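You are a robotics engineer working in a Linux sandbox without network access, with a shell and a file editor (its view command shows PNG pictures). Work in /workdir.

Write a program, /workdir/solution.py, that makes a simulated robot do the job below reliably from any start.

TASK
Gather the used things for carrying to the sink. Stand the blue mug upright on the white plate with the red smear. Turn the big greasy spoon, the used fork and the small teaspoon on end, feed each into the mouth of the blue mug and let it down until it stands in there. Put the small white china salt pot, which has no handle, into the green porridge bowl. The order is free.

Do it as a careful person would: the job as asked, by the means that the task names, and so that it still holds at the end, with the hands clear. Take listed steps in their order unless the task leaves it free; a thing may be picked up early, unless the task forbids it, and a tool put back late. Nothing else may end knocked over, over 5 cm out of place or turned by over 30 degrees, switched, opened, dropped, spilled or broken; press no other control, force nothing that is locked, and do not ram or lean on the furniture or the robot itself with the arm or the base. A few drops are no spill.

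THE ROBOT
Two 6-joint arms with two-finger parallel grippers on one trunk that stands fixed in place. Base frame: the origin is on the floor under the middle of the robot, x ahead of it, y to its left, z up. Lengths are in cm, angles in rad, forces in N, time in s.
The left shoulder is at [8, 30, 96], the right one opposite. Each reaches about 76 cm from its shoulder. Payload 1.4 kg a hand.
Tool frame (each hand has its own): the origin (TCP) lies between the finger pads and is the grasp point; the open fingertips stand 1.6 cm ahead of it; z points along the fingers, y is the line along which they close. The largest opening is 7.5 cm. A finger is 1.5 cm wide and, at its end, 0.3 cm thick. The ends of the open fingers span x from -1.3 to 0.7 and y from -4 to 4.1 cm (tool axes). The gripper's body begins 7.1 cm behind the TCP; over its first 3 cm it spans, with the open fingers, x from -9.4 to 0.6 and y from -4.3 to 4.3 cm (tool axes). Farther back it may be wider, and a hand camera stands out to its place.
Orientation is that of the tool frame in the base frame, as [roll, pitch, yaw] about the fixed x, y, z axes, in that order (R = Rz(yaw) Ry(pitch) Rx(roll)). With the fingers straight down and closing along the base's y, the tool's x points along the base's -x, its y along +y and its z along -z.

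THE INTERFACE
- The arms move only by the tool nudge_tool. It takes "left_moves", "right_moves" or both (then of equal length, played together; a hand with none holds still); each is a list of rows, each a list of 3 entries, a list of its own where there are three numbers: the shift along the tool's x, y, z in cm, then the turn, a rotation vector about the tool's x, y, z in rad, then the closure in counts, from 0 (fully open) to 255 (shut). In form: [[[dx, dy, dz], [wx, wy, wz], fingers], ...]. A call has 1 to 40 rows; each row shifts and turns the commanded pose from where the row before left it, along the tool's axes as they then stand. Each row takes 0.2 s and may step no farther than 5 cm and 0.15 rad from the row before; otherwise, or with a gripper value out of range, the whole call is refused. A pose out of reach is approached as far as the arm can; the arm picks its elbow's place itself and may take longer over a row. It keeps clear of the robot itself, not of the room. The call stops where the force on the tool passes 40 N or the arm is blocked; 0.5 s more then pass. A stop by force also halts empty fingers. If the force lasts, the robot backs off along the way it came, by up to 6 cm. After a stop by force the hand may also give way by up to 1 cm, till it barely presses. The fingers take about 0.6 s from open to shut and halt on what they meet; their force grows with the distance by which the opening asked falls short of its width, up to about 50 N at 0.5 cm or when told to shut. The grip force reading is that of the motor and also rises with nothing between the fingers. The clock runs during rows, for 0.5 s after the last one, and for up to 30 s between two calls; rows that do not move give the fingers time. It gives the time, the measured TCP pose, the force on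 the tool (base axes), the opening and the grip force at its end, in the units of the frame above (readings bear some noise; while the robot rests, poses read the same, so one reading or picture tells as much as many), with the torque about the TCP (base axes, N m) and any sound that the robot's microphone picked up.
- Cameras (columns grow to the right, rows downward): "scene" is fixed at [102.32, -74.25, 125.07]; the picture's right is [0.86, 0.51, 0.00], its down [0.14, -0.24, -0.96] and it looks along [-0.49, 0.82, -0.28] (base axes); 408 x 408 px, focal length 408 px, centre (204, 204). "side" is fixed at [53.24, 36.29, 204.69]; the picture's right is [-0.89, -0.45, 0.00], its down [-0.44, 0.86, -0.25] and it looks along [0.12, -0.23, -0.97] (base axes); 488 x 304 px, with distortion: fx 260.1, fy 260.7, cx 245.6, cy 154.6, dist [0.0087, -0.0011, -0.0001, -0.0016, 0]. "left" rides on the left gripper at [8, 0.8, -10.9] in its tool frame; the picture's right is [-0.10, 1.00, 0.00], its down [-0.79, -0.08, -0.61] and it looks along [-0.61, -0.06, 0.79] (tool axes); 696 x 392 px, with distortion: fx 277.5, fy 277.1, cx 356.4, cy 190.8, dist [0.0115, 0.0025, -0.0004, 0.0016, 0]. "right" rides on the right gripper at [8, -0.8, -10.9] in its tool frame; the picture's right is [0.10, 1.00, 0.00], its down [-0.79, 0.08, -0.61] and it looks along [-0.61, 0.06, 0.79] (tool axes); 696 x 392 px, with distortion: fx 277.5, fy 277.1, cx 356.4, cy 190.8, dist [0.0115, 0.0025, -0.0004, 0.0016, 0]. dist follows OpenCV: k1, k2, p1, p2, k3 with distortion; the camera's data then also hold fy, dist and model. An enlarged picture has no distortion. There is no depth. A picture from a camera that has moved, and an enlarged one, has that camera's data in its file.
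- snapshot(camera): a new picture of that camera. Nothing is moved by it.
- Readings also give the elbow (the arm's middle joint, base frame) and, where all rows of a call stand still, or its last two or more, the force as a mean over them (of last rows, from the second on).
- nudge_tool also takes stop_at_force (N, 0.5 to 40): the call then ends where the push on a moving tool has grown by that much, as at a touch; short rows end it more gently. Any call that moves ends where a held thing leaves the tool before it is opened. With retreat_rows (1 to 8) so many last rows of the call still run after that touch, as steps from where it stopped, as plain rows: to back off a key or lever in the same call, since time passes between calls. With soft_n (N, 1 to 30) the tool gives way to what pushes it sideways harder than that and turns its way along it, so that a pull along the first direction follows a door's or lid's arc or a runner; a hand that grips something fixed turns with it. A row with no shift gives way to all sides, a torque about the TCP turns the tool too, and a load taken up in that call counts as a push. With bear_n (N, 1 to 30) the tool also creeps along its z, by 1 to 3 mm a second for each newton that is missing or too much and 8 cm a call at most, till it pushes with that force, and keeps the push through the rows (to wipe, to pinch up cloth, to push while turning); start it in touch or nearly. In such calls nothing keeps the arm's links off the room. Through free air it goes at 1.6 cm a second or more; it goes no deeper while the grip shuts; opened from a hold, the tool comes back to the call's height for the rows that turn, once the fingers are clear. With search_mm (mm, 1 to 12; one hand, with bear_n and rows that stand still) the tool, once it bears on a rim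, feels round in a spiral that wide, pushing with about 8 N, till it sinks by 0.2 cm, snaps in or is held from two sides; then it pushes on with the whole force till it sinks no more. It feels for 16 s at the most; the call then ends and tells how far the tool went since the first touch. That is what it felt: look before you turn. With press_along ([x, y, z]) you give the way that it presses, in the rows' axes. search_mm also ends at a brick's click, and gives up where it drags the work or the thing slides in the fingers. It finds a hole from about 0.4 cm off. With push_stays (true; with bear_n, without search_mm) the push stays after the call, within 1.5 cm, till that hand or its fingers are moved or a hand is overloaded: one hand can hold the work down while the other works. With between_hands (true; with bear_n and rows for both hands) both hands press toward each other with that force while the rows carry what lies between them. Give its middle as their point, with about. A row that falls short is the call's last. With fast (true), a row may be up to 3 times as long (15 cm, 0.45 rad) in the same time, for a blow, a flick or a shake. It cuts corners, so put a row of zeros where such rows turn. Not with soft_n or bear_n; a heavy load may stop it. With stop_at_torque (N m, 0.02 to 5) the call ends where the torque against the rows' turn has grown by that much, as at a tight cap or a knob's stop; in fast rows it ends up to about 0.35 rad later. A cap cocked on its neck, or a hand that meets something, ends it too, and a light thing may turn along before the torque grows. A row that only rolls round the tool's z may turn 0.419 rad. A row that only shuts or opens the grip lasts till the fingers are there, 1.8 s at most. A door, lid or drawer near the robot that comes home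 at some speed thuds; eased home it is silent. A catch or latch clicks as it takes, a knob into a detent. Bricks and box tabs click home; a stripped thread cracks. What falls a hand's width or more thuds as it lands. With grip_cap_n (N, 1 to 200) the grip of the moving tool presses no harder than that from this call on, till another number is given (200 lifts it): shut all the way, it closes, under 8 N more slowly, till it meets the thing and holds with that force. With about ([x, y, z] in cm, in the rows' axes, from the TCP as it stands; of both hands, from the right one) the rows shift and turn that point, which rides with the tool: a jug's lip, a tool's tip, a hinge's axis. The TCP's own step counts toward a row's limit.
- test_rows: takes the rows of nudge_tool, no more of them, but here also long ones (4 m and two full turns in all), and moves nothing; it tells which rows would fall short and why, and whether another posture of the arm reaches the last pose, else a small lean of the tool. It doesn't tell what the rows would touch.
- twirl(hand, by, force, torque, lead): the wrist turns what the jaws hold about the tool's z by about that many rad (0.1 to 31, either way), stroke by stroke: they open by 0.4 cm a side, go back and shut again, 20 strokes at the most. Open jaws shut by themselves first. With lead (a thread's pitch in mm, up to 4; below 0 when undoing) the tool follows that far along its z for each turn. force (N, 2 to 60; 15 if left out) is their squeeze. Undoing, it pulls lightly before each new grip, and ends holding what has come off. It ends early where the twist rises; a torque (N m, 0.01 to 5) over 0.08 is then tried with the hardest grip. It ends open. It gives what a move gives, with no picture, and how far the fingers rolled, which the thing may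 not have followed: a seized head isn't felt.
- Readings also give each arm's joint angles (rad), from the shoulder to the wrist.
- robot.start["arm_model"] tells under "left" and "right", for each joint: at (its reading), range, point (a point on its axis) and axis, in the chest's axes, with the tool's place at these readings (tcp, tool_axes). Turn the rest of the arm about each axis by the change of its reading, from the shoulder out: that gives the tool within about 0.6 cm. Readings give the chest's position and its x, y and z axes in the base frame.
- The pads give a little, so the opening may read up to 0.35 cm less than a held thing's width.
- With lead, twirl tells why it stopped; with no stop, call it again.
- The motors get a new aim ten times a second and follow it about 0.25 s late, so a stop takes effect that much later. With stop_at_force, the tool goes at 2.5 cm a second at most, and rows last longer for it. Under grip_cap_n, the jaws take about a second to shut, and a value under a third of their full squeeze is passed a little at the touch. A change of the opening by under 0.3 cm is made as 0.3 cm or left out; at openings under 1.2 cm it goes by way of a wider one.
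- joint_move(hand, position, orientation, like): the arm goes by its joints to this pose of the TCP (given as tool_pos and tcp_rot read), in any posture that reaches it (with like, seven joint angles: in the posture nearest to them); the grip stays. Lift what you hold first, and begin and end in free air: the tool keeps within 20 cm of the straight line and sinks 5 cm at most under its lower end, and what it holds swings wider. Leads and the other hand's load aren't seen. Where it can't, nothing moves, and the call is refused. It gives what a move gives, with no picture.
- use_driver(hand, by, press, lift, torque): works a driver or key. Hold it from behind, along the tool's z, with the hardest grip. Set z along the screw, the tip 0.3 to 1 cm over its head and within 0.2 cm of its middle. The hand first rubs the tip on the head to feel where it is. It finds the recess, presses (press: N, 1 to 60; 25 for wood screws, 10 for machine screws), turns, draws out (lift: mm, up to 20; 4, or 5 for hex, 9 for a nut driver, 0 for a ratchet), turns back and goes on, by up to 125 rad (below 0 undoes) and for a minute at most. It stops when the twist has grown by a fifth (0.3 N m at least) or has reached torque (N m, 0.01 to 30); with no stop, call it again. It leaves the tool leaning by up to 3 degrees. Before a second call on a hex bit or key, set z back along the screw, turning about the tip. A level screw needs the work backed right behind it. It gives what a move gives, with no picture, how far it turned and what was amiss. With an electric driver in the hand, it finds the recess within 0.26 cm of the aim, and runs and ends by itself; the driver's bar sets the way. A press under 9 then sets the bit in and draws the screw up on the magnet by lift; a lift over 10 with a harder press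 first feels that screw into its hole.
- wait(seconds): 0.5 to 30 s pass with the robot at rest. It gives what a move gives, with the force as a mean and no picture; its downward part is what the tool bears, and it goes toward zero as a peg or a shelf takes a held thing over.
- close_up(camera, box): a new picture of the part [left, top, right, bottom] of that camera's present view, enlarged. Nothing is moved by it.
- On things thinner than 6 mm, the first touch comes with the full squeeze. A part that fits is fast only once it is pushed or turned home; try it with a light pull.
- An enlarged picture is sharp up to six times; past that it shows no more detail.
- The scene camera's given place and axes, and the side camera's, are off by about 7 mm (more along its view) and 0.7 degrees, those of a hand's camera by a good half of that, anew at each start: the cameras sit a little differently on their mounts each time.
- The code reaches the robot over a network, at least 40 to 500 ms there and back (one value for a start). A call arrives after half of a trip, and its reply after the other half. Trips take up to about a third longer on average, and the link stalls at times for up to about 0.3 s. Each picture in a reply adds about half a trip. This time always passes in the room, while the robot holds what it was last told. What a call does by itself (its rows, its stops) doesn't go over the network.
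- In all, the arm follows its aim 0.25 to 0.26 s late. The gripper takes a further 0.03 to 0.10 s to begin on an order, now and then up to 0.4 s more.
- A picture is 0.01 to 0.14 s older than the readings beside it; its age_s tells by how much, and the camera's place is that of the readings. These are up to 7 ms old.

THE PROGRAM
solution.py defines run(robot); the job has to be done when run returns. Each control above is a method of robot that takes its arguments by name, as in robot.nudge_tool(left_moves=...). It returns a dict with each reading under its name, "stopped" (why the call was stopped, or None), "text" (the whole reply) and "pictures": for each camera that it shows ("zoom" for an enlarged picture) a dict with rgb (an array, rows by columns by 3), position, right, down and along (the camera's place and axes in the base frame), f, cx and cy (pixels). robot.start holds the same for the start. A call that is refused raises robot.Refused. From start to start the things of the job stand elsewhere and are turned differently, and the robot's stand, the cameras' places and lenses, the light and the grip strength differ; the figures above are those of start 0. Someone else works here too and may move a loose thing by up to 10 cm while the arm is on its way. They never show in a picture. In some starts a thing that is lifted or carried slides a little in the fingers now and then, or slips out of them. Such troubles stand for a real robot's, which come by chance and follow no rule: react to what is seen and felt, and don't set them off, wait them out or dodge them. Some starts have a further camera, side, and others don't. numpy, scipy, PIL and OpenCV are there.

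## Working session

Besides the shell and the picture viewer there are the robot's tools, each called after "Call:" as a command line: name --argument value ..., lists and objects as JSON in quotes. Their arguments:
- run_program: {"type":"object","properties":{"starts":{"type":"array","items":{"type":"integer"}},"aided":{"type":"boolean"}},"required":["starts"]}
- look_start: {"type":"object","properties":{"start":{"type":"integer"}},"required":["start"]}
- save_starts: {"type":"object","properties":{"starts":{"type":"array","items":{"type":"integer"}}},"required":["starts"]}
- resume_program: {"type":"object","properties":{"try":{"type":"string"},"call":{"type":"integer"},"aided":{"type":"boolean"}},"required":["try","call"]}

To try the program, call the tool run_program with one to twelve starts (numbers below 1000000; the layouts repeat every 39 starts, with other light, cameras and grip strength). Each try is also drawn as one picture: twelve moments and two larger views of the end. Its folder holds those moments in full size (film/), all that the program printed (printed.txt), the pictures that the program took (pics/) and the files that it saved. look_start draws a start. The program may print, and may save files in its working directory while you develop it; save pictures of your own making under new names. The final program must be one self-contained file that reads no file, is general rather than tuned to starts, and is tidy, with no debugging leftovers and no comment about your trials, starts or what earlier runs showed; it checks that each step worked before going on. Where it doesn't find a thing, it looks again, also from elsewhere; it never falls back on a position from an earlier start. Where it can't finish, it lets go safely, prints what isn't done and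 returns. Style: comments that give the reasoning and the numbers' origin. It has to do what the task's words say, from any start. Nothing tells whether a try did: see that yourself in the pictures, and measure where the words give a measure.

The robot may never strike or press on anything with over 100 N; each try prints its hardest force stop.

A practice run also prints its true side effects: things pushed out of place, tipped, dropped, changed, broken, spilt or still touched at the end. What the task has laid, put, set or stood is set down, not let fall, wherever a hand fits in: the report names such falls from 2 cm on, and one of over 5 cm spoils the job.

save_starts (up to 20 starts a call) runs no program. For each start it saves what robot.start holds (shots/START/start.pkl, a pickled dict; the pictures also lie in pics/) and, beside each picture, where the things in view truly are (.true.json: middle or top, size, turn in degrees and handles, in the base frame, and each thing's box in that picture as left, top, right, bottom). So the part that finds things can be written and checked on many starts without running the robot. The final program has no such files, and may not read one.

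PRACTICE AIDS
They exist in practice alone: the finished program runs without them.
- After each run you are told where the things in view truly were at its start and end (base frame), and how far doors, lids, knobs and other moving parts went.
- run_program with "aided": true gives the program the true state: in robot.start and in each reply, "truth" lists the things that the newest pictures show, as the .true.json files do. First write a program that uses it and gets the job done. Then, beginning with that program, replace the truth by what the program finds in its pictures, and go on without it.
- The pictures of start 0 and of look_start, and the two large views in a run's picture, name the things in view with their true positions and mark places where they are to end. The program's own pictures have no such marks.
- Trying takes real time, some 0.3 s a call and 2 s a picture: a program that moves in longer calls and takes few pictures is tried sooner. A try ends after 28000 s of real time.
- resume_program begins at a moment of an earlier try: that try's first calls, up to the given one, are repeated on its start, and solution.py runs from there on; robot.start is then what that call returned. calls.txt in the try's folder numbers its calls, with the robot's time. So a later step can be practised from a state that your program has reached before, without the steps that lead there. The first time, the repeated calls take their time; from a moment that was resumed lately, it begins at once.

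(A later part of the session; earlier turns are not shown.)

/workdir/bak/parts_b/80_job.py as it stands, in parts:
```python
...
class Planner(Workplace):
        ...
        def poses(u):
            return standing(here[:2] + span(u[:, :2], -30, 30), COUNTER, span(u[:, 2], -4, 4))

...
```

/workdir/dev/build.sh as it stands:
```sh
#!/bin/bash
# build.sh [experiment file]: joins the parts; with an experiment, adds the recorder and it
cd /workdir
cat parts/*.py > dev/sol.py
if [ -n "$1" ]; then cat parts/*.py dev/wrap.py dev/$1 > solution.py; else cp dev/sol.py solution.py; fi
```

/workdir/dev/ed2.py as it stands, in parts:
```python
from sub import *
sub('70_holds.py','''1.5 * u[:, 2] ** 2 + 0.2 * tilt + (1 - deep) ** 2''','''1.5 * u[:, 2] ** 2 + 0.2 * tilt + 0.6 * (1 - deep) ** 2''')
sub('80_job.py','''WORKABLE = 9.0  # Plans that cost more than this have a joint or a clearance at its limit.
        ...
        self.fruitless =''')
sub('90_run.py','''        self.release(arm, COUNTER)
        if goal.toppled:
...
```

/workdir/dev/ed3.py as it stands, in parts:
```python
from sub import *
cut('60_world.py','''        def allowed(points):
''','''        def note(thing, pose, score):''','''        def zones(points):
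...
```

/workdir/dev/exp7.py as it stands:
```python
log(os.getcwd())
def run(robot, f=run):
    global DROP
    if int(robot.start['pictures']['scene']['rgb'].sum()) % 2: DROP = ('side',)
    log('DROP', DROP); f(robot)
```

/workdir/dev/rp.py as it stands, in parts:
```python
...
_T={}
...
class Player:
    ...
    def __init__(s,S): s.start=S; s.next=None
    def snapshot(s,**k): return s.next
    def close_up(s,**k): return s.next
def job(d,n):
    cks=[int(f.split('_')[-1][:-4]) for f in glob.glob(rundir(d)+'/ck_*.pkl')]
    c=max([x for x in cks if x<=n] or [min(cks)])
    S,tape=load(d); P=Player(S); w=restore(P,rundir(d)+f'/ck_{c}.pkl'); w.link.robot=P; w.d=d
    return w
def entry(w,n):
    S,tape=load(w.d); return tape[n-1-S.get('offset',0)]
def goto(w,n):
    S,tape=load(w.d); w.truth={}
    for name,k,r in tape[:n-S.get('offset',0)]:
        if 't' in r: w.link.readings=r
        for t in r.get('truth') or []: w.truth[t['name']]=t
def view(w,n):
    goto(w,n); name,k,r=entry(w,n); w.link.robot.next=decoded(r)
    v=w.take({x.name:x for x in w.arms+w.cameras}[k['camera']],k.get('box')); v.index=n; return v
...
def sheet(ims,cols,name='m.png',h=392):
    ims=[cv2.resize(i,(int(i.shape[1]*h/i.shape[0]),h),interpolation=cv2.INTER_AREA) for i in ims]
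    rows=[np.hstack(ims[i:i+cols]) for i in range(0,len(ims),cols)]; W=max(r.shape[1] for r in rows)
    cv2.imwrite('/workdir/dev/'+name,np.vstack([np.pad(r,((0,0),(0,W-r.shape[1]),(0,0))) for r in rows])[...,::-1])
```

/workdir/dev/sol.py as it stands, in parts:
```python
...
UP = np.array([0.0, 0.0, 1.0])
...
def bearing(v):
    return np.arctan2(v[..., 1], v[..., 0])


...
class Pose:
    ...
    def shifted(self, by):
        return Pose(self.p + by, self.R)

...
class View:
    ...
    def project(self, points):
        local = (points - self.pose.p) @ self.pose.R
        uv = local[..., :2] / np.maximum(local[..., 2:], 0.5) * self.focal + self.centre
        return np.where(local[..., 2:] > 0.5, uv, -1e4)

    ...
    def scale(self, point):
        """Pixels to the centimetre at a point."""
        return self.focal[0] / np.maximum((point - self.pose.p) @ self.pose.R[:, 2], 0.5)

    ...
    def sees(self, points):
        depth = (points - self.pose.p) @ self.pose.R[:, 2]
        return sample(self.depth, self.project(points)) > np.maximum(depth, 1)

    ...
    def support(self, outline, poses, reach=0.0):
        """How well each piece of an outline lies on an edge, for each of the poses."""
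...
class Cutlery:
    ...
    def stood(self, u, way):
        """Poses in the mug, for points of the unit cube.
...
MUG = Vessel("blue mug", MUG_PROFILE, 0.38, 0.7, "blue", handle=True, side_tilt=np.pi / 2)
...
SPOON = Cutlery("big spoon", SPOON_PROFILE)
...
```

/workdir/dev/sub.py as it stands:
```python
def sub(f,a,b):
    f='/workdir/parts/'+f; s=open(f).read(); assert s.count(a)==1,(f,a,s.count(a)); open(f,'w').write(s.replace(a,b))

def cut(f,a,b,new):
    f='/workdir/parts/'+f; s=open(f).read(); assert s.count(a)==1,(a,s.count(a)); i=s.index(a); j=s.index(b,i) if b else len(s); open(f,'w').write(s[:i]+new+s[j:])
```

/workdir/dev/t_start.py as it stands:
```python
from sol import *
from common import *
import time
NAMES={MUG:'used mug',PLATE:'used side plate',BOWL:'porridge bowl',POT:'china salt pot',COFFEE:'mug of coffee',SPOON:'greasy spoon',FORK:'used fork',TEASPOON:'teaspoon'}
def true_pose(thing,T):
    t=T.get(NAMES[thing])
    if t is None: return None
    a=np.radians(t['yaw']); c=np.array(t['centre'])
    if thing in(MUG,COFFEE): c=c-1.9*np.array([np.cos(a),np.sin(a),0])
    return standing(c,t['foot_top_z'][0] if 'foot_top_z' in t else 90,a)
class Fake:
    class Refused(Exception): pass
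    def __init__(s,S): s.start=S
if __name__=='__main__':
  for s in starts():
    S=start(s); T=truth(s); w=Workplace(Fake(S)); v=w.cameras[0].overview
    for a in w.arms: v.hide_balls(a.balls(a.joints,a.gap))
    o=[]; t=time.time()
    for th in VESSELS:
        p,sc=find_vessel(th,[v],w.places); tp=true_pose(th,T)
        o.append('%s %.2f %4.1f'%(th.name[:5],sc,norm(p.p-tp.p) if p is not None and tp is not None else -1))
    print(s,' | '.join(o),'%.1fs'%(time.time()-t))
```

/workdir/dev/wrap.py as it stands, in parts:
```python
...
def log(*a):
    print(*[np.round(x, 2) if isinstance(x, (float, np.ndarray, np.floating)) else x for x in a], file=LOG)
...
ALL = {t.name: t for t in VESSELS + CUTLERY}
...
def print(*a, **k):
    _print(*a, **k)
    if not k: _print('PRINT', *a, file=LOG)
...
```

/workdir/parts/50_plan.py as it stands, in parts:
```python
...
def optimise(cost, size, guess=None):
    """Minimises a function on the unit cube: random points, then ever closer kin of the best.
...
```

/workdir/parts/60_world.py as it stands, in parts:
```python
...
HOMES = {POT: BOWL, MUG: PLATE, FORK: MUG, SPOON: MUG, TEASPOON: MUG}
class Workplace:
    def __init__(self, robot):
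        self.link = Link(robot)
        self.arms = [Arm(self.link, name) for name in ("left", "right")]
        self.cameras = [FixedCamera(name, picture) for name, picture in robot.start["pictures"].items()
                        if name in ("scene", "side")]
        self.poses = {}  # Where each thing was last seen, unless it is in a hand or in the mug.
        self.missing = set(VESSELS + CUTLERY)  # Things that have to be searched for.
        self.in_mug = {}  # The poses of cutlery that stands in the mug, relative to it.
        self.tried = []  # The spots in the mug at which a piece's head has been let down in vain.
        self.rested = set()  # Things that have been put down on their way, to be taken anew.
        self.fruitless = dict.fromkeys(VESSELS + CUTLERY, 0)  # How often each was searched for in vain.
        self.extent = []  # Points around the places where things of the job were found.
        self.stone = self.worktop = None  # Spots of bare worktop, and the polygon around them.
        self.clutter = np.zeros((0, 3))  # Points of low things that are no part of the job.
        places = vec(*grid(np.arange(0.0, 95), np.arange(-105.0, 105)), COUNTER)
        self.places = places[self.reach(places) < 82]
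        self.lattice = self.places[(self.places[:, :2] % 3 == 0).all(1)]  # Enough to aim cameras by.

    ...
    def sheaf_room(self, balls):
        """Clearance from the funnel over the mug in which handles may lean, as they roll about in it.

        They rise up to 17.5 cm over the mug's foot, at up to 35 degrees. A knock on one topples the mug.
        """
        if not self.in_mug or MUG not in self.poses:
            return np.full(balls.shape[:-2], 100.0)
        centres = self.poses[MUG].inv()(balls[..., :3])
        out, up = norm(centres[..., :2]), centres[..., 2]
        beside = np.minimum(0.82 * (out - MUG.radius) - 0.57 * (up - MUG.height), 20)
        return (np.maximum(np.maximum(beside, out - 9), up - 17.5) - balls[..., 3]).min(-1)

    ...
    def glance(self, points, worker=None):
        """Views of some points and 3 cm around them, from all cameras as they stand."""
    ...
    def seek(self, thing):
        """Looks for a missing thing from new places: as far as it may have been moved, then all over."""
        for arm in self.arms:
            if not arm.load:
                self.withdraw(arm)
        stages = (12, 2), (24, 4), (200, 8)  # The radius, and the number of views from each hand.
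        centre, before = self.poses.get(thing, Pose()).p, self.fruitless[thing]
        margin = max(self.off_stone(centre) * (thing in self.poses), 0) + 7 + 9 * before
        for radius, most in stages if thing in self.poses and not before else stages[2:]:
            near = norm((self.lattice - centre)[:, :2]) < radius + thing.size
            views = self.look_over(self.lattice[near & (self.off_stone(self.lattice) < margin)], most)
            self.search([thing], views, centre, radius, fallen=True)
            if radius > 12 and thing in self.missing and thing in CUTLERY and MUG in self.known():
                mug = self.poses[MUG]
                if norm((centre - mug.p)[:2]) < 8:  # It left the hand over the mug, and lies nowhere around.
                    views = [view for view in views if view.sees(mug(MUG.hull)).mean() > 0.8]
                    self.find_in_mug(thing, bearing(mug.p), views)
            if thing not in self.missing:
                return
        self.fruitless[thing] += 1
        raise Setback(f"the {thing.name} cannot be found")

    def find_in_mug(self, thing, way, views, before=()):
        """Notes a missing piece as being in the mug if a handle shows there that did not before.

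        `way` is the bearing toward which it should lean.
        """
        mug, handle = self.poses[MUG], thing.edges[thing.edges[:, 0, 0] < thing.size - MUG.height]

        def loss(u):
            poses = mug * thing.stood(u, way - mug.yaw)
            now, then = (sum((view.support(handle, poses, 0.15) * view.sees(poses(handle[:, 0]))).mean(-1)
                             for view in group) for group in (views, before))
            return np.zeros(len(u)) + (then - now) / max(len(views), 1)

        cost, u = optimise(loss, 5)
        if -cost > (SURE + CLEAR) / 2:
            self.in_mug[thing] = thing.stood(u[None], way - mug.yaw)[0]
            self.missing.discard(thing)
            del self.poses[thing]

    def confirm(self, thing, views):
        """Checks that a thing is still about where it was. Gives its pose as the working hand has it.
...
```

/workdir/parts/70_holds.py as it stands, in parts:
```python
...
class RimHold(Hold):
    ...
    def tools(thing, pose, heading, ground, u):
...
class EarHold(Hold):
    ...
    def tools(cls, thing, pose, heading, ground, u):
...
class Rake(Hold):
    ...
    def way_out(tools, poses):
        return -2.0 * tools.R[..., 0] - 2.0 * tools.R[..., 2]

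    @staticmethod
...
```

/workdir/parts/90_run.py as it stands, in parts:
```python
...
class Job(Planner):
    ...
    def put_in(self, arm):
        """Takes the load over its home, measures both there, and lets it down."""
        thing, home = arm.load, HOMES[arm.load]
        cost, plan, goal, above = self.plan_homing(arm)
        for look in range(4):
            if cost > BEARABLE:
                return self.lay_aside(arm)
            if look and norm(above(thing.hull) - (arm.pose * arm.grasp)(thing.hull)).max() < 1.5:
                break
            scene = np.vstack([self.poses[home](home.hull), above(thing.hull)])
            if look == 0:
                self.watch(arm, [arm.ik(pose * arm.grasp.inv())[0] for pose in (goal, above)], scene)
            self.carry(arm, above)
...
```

```bash
cd /workdir/dev; python3 - <<'E'
from sub import *
sub('70_holds.py','''        return -2.0 * tools.R[..., 0] - 2.0 * tools.R[..., 2]
''','''        # The handle may have swung over the fingertips, by up to 2 cm. They must not rise in its loop.
        return -2.0 * tools.R[..., 0] - 5.5 * tools.R[..., 2]
''')
E
./build.sh; ./lg 029_start116 88 135 'settle\|withdraw' | cut -c1-170; cat > t_im.py <<'E'
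from rp import *
import rp
d=sys.argv[1]; w=job(d,int(sys.argv[2])); ims=[]
a,b=int(sys.argv[3]),int(sys.argv[4]); goto(w,b); mug=w.poses[MUG]
for n in range(a,b+1):
    if entry(w,n)[0] in('snapshot','close_up'):
        v=view(w,n)
        if v.sees(mug(MUG.hull)).mean()>0.8:
            c=v.project((mug.p+10*UP)[None])[0]; r=11*v.scale(mug.p); k=200/(2*r)
            im=cv2.warpAffine(v.rgb,np.array([[k,0,100-k*c[0]],[0,k,100-k*c[1]]]),(200,200),flags=cv2.INTER_CUBIC)
            cv2.putText(im,'%d %s %.0f'%(n,v.source.name[:2],v.scale(mug.p)),(2,12),0,0.45,(255,255,0),1); ims.append(im)
sheet(ims[:24],8,h=160); print(len(ims))
E
OMP_NUM_THREADS=1 python3 t_im.py 029_start116 196 178 260
```

```text
 120-133 take_hold(right fork HandleHold [59.51 -20.92 91.97 y116 t156.2]) 
 presence fork [58.49 -18.74 93.93 y123 t8.7] 0.47 sc:0.52 le:0.42 ri:0.49 ERR [-0.4 -0.5 0.2] y125.0 t1
 138-138 measure_load grasp p[ 2.63 -0.5 1.11] r[-155. 6. 24.] gap 0.69
 138-138 plan_homing(right) 1.46 [54.62 -39.87 100.08 y155 t73.3] [54.62 -39.87 111.88 y155 t73.3]) 
 presence fork [53.04 -37.79 108.80 y152 t89.1] 0.33 sc:0.18 le:0.30 ri:0.46 ERR [-2.6 -0.2 -3.5] y170.0 t94
 presence fork [53.14 -37.93 109.20 y158 t80.1] 0.3 sc:0.22 le:0.32 ri:0.34 ERR [-2.7 -0.2 -2.9] y170.0 t94
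 presence fork [53.69 -40.02 112.65 y171 t101.9] 0.52 sc:0.52 le:0.57 ri:0.48 ERR [-0.8 -0.6 0.1] y170.0 t94
 144-144 measure_load grasp p[ 1.53 -0.99 0.3 ] r[-73. 26. 9.] gap 0.21
 presence blue mug [51.12 -37.40 90.85 y-36 t0.0] 0.42 sc:0.45 le:0.40 ri:0.00 ERR [-0.6 -0.4 0.2] y-43.0 t0
 144-144 plan_homing(right) 3.68 [53.83 -39.41 100.38 y160 t95.4] [53.83 -39.41 112.18 y160 t95.4]) 
 presence fork [54.93 -37.55 112.32 y131 t101.5] 0.26 sc:0.53 le:0.13 ri:0.23 ERR [-0.6 -0.6 -0.1] y158.0 t87
 presence fork [53.15 -37.01 108.56 y150 t85.5] 0.31 sc:0.22 le:0.35 ri:0.34 ERR [-2.6 0. -3.5] y158.0 t87
 presence fork [54.51 -39.86 111.76 y158 t91.2] 0.6 sc:0.62 le:0.59 ri:0.61 ERR [-0.1 -1. -0.5] y158.0 t87
 149-149 measure_load grasp p[ 2.04 -1.23 1.17] r[-82. 24. 11.] gap 0.21
 presence blue mug [51.56 -37.82 90.29 y-32 t0.0] 0.37 sc:0.47 le:0.30 ri:0.00 ERR [-0. -0.7 -0.4] y-43.0 t0
 149-149 plan_homing(right) 2.55 [54.27 -39.82 100.38 y160 t95.4] [54.27 -39.82 112.18 y160 t95.4]) 
 153-154 touch_down(1 7.00) at [54.28 -38.39 103.49 y89 t92.2] gap 0.21
 154-155 touch_down(2 0.94) at [54.40 -38.42 102.89 y80 t91.4] gap 0.21
 151-155 lower(right [54.27 -39.82 100.38 y160 t95.4] 7.00 1.50) gap 0.21
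 presence blue mug [51.26 -37.25 90.67 y-36 t0.0] 0.34 sc:0.33 le:0.35 ERR [-0.3 -0.3 -0. ] y-43.0 t0
 in mug 0.41 before -0.00 ERR [-0.2 -0.5 0.5] y150.0 t61
BROUGHT fork True t 272.6 TRUE [54.3, -37.9, 99.5] y150.0 t61
160-160 plan_grasp(big spoon) -> (right [36.05 -43.65 91.70 y124 t170.1]) 
 presence big spoon [38.12 -46.73 89.76 y-56 t0.0] 0.47 sc:0.29 le:0.47 ri:0.59 ERR [-0.6 -0.4 -0.2] y-55.0 t0
 presence big spoon [38.03 -46.73 90.04 y-56 t0.0] 0.49 sc:0.28 le:0.51 ri:0.58 ERR [-0.7 -0.4 0. ] y-55.0 t0
 172-173 touch_down(2 1.80) at [35.79 -43.76 91.67 y123 t170.3] gap 0.93
 160-173 take_hold(right big spoon HandleHold [36.05 -43.65 91.70 y124 t170.1]) 
 presence big spoon [38.00 -46.69 93.73 y-55 t3.9] 0.55 sc:0.48 le:0.55 ri:0.66 ERR [-0.4 -0.4 -0.1] y-55.0 t0
 178-178 measure_load grasp p[-3.39 0.07 2.45] r[ -3. -169. -9.] gap 0.93
 178-178 plan_homing(right) 0.99 [52.50 -38.65 100.37 y141 t78.8] [52.50 -38.65 112.17 y141 t78.8]) 
16
```

View /workdir/dev/m.png

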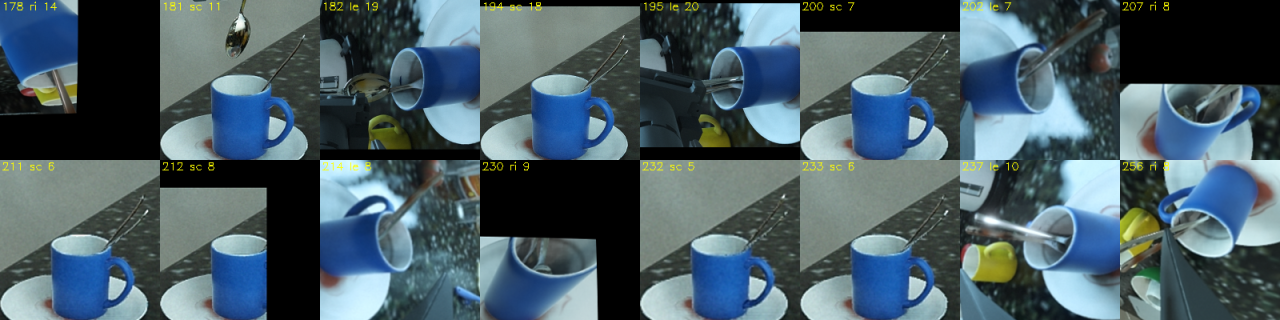

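```bash
cd /workdir/dev; cat > t_im2.py <<'E'
from rp import *
import rp,re
def score(w,thing,way,views,before,mode):
    mug, handle = w.poses[MUG], thing.edges[thing.edges[:, 0, 0] < thing.size - MUG.height]
    def loss(u):
        poses = mug * thing.stood(u, way - mug.yaw)
        def tot(group): 
            seen=[v.sees(poses(handle[:,0])) for v in group]
            return sum((v.support(handle,poses,0.15)*s).mean(-1) for v,s in zip(group,seen)), sum(s.mean(-1) for s in seen)
        (now,n),(then,_)=tot(views),tot(before)
        return np.zeros(len(u))+(then-now)/(max(len(views),1) if mode==0 else np.maximum(n,1))
    return -optimise(loss,5)[0]
def group(w,n,step):
    pic=lambda n: entry(w,n)[0] in('snapshot','close_up')
    while not pic(n): n+=step
    g=[]
    while pic(n) and len(g)<4: g.append(n); n+=step
    return g
for d in sorted(x[:-9] for x in glob.glob('/workdir/runs/02[789]_*/tape.pkl'))[int(sys.argv[1])::2]:
    L=open(d+'/log.txt').read().split('\n'); out=[]; cur=None
    for i,l in enumerate(L):
        if l.startswith('CHECKPOINT'): cur=ALL[' '.join(l.split()[2:])]
        m=re.match(r' *(\d+)-(\d+) lower\((\w+) \[.*? y(-?\d+) .*\] 7\.00',l)
        if not m: continue
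        a,b=int(m[1]),int(m[2]); w=job(d,a)
        try:
            B=[view(w,n) for n in group(w,a,-1)]; w.confirm(MUG,B); A=[view(w,n) for n in group(w,b+1,1)]; w.confirm(MUG,A)
        except Exception as e: continue
        A,B=([v for v in g if v.source.name!=m[3]] for g in (A,B)); way=np.radians(int(m[4]))+np.pi
        out.append('%s%d %02.0f/%02.0f n%02.0f/%02.0f'%(cur.name[0],len(A),*[100*score(w,cur,way,x,y,k) for x,y in((A,B),(B,A)) for k in(0,1)]))
    sys.stdout.write(d[-3:]+' '+' | '.join(out)+'\n'); sys.stdout.flush(); rp._T.clear()
E
(OMP_NUM_THREADS=1 timeout 550 python3 t_im2.py 0 & OMP_NUM_THREADS=1 timeout 550 python3 t_im2.py 1; wait)
```

```text
129 f2 43/68 n30/31 | b2 37/53 n36/32 | t2 55/56 n42/42
145 f2 88/95 n30/27 | b2 48/48 n29/29 | t2 85/81 n67/67
147 f3 56/60 n27/33 | b3 53/52 n21/22 | t3 49/52 n37/41
148 f3 81/81 n29/43 | b3 63/63 n13/20 | t3 51/52 n40/35
151 f3 57/64 n25/37 | b3 37/69 n17/29 | t3 75/77 n34/57
150 f3 72/73 n24/22 | b3 69/69 n22/20 | t3 45/45 n37/37
152 f2 72/73 n33/34 | b2 41/84 n22/35 | t2 77/76 n32/33
153 f3 65/79 n24/24 | b3 43/46 n20/27 | t3 51/50 n30/30
154 f2 55/88 n31/63 | b2 62/62 n27/26 | t2 99/99 n68/68
155 f2 75/75 n21/35 | b2 40/63 n14/13 | t2 56/67 n41/42
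159 f2 78/77 n33/44 | b2 65/59 n16/17 | t2 63/63 n35/35
156 f3 60/61 n33/50 | b3 66/66 n24/24 | t3 93/94 n49/48
166 f2 80/85 n32/32 | b2 64/61 n22/24 | t2 65/74 n31/32
163 f2 67/68 n18/17 | b2 57/58 n26/27 | t2 55/54 n31/36
174 f2 90/90 n32/32 | b2 64/63 n26/29 | t2 89/91 n37/38
168 f2 58/115 n29/34 | b2 41/54 n34/33 | t2 67/67 n53/52
183 f2 83/84 n40/39 | b2 40/53 n25/34 | t2 89/90 n57/57
177 f2 81/82 n32/34 | b2 73/71 n41/41 | t2 48/48 n50/49
187 f2 54/107 n27/34 | b2 93/93 n34/33 | t2 75/75 n54/55
192 f2 87/94 n35/34 | b2 69/81 n29/35 | t2 79/80 n59/60
194 f2 62/103 n32/33 | b2 45/53 n16/17 | t2 49/43 n19/19
193 f2 83/82 n47/54 | b2 64/62 n27/29 | t2 88/88 n36/36
198 f2 87/88 n32/36 | b2 68/61 n27/30 | t2 79/80 n56/56
195 f2 78/84 n22/23 | b2 61/59 n41/46 | t2 59/62 n58/57
160 f2 87/87 n25/26 | b2 53/46 n21/21 | t2 72/72 n37/32
116 f2 81/79 n30/33 | b2 25/41 n16/23 | t2 52/50 n48/49
183 f2 55/61 n38/42 | b2 51/61 n22/29 | t2 54/53 n24/25
161 f2 79/79 n33/33 | b2 62/75 n35/35 | t2 53/56 n26/28
t81 
t90 f2 66/66 n29/36 | b2 39/67 n26/30 | t2 62/86 n44/50
```

```bash
cd /workdir/dev; python3 - <<'E'
s=open('t_im2.py').read()
a=s.index("        def tot(group)"); b=s.index("    return -optimise")
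s=s[:a]+'''        def each(group): return [(v.support(handle,poses,0.15 if mode<4 else 0.08),v.sees(poses(handle[:,0]))) for v in group]
        N,T=each(views),each(before); n=sum(s.mean(-1) for _,s in N); now=sum((x*s).mean(-1) for x,s in N)
        if mode==2: then=sum(np.maximum((x*s).mean(-1),0) for x,s in T)
        else: then=sum((np.maximum(x,0)*s).mean(-1) for x,s in T)
        return np.zeros(len(u))+(then-now)/np.maximum(n,1.3)
'''+s[b:]
s=s.replace("for k in(0,1)","for k in(2,3)").replace("sys.stdout.write(d[-3:]","sys.stdout.write(d[-3:]")
open('t_im3.py','w').write(s)
E
(OMP_NUM_THREADS=1 timeout 550 python3 t_im3.py 0 & OMP_NUM_THREADS=1 timeout 550 python3 t_im3.py 1; wait) > im3.txt; python3 - <<'E'
import re,numpy as np
t=open('/workdir/dev/im3.txt').read()
for k in 'fbt':
    v=np.array([[int(x) for x in m] for m in re.findall(k+r'\d (\d+)/(\d+) n(\d+)/(\d+)',t)])
    for j,nm in enumerate(('pos2','pos3','neg2','neg3')): print(k,nm,len(v),np.sort(v[:,j])[:5] if j<2 else np.sort(v[:,j])[-6:],np.median(v[:,j]))
E
```

```text
f pos2 29 [52 53 53 60 62] 71.0
f pos3 29 [49 50 52 52 52] 67.0
f neg2 29 [30 31 31 34 37 38] 25.0
f neg3 29 [28 29 30 35 37 37] 23.0
b pos2 29 [31 36 40 41 43] 59.0
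b pos3 29 [22 32 33 36 37] 53.0
b neg2 29 [30 30 33 34 36 48] 24.0
b neg3 29 [26 26 29 29 31 32] 17.0
t pos2 29 [42 45 46 47 49] 67.0
t pos3 29 [37 37 41 42 43] 58.0
t neg2 29 [52 53 54 56 64 67] 38.0
t neg3 29 [49 49 50 53 58 63] 36.0
```

```bash
cd /workdir/dev; python3 - <<'E'
from sub import *
cut('60_world.py','''            now, then = (sum((view.support(handle''','''        cost, u = optimise(loss, 5)''','''            seen = {view: view.sees(poses(handle[:, 0])) for view in (*views, *before)}
            shown = {view: (view.support(handle, poses, 0.15) * seen[view]).mean(-1) for view in seen}
            new = sum(shown[view] for view in views) - sum(np.maximum(shown[view], 0) for view in before)
            # A view in which the robot hides the handle has no say, but one view alone is less sure.
            return np.zeros(len(u)) - new / np.maximum(sum(seen[view].mean(-1) for view in views), 1.3)

''')
sub('60_world.py','''                    views = [view for view in views if view.sees(mug(MUG.hull)).mean() > 0.8]
                    self.find_in_mug(thing, bearing(mug.p), views)
''','''                    top = mug.shifted(6 * UP)(MUG.hull)
                    views = [view for view in views if view.source in self.arms and view.sees(top).all()]
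                    self.find_in_mug(thing, bearing(mug.p), views + self.glance(top))
''')
sub('60_world.py','''        if not self.in_mug or MUG not in self.poses:''','''        if not self.fed or MUG not in self.poses:''')
sub('60_world.py','''        self.tried = []''','''        self.fed = False  # Whether cutlery has been taken to the mug, so that it may hold some.
        self.tried = []''')
sub('90_run.py','''        thing, home = arm.load, HOMES[arm.load]
''','''        thing, home = arm.load, HOMES[arm.load]
        self.fed |= home is MUG
''')
E
./build.sh; grep -n '.\{111,\}' ../parts/*.py; cat > t_im4.py <<'E'
from rp import *
import rp
o=rp.optimise
def o2(f,n,*a):
    r=o(f,n,*a); print('score %.2f'%-r[0]); return r
rp.optimise=o2
for a,b in ((197,209),(210,231),(232,260),(262,292)):
    w=job('029_start116',196); goto(w,196); mug=w.poses[MUG]; top=mug.shifted(6*UP)(MUG.hull)
    vs=[view(w,n) for n in range(a,b+1) if entry(w,n)[0] in('snapshot','close_up')]
    vs=[v for v in vs if v.source in w.arms and v.sees(top).all()]; print([v.index for v in vs],end=' ')
    w.find_in_mug(SPOON,bearing(mug.p),vs+[view(w,194)])
w=job('029_start116',196); w.find_in_mug(SPOON,0.,[])
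E
OMP_NUM_THREADS=1 python3 t_im4.py
```

```text
[202] score 0.61
[] score 0.63
[237, 243] score 0.44
[265, 269] score 0.44
score -0.00
```

```bash
cd /workdir/dev; ./build.sh exp7.py; (OMP_NUM_THREADS=1 python3 t_dry.py all 0 3 12 & OMP_NUM_THREADS=1 python3 t_dry.py all 0 36 38; wait) 2>&1 | tail; rm -rf ../bak/parts_i; cp -r ../parts ../bak/parts_i
```

```text
36 OK  salt:lB t68 tip[0.9 5.8] blue:rR t70 fork:lH t19 big :rH t26 teas:rH t25 aside0 teas:rH t8 | m0.03 rows 1028 {} 34s
 3 OK  salt:lB t64 tip[1.4 5.2] blue:rR t74 turn0 slide8 blue:rR t70 fork:lH t24 big :rH t12 teas:rH t11 | m0.04 rows 1020 {'dish brush': -0.5} 43s
38 OK  salt:rB t68 tip[0.6 6.1] blue:rR t47 fork:rH t23 big :rH t17 teas:rH t1 | m0.03 rows 1047 {} 35s
12 OK  salt:lB t50 tip[1.1 4.1] blue:lR t62 fork:lH t1 big :lH t19 teas:lH t39 aside0 teas:lH t6 | m0.04 rows 1042 {} 36s
```

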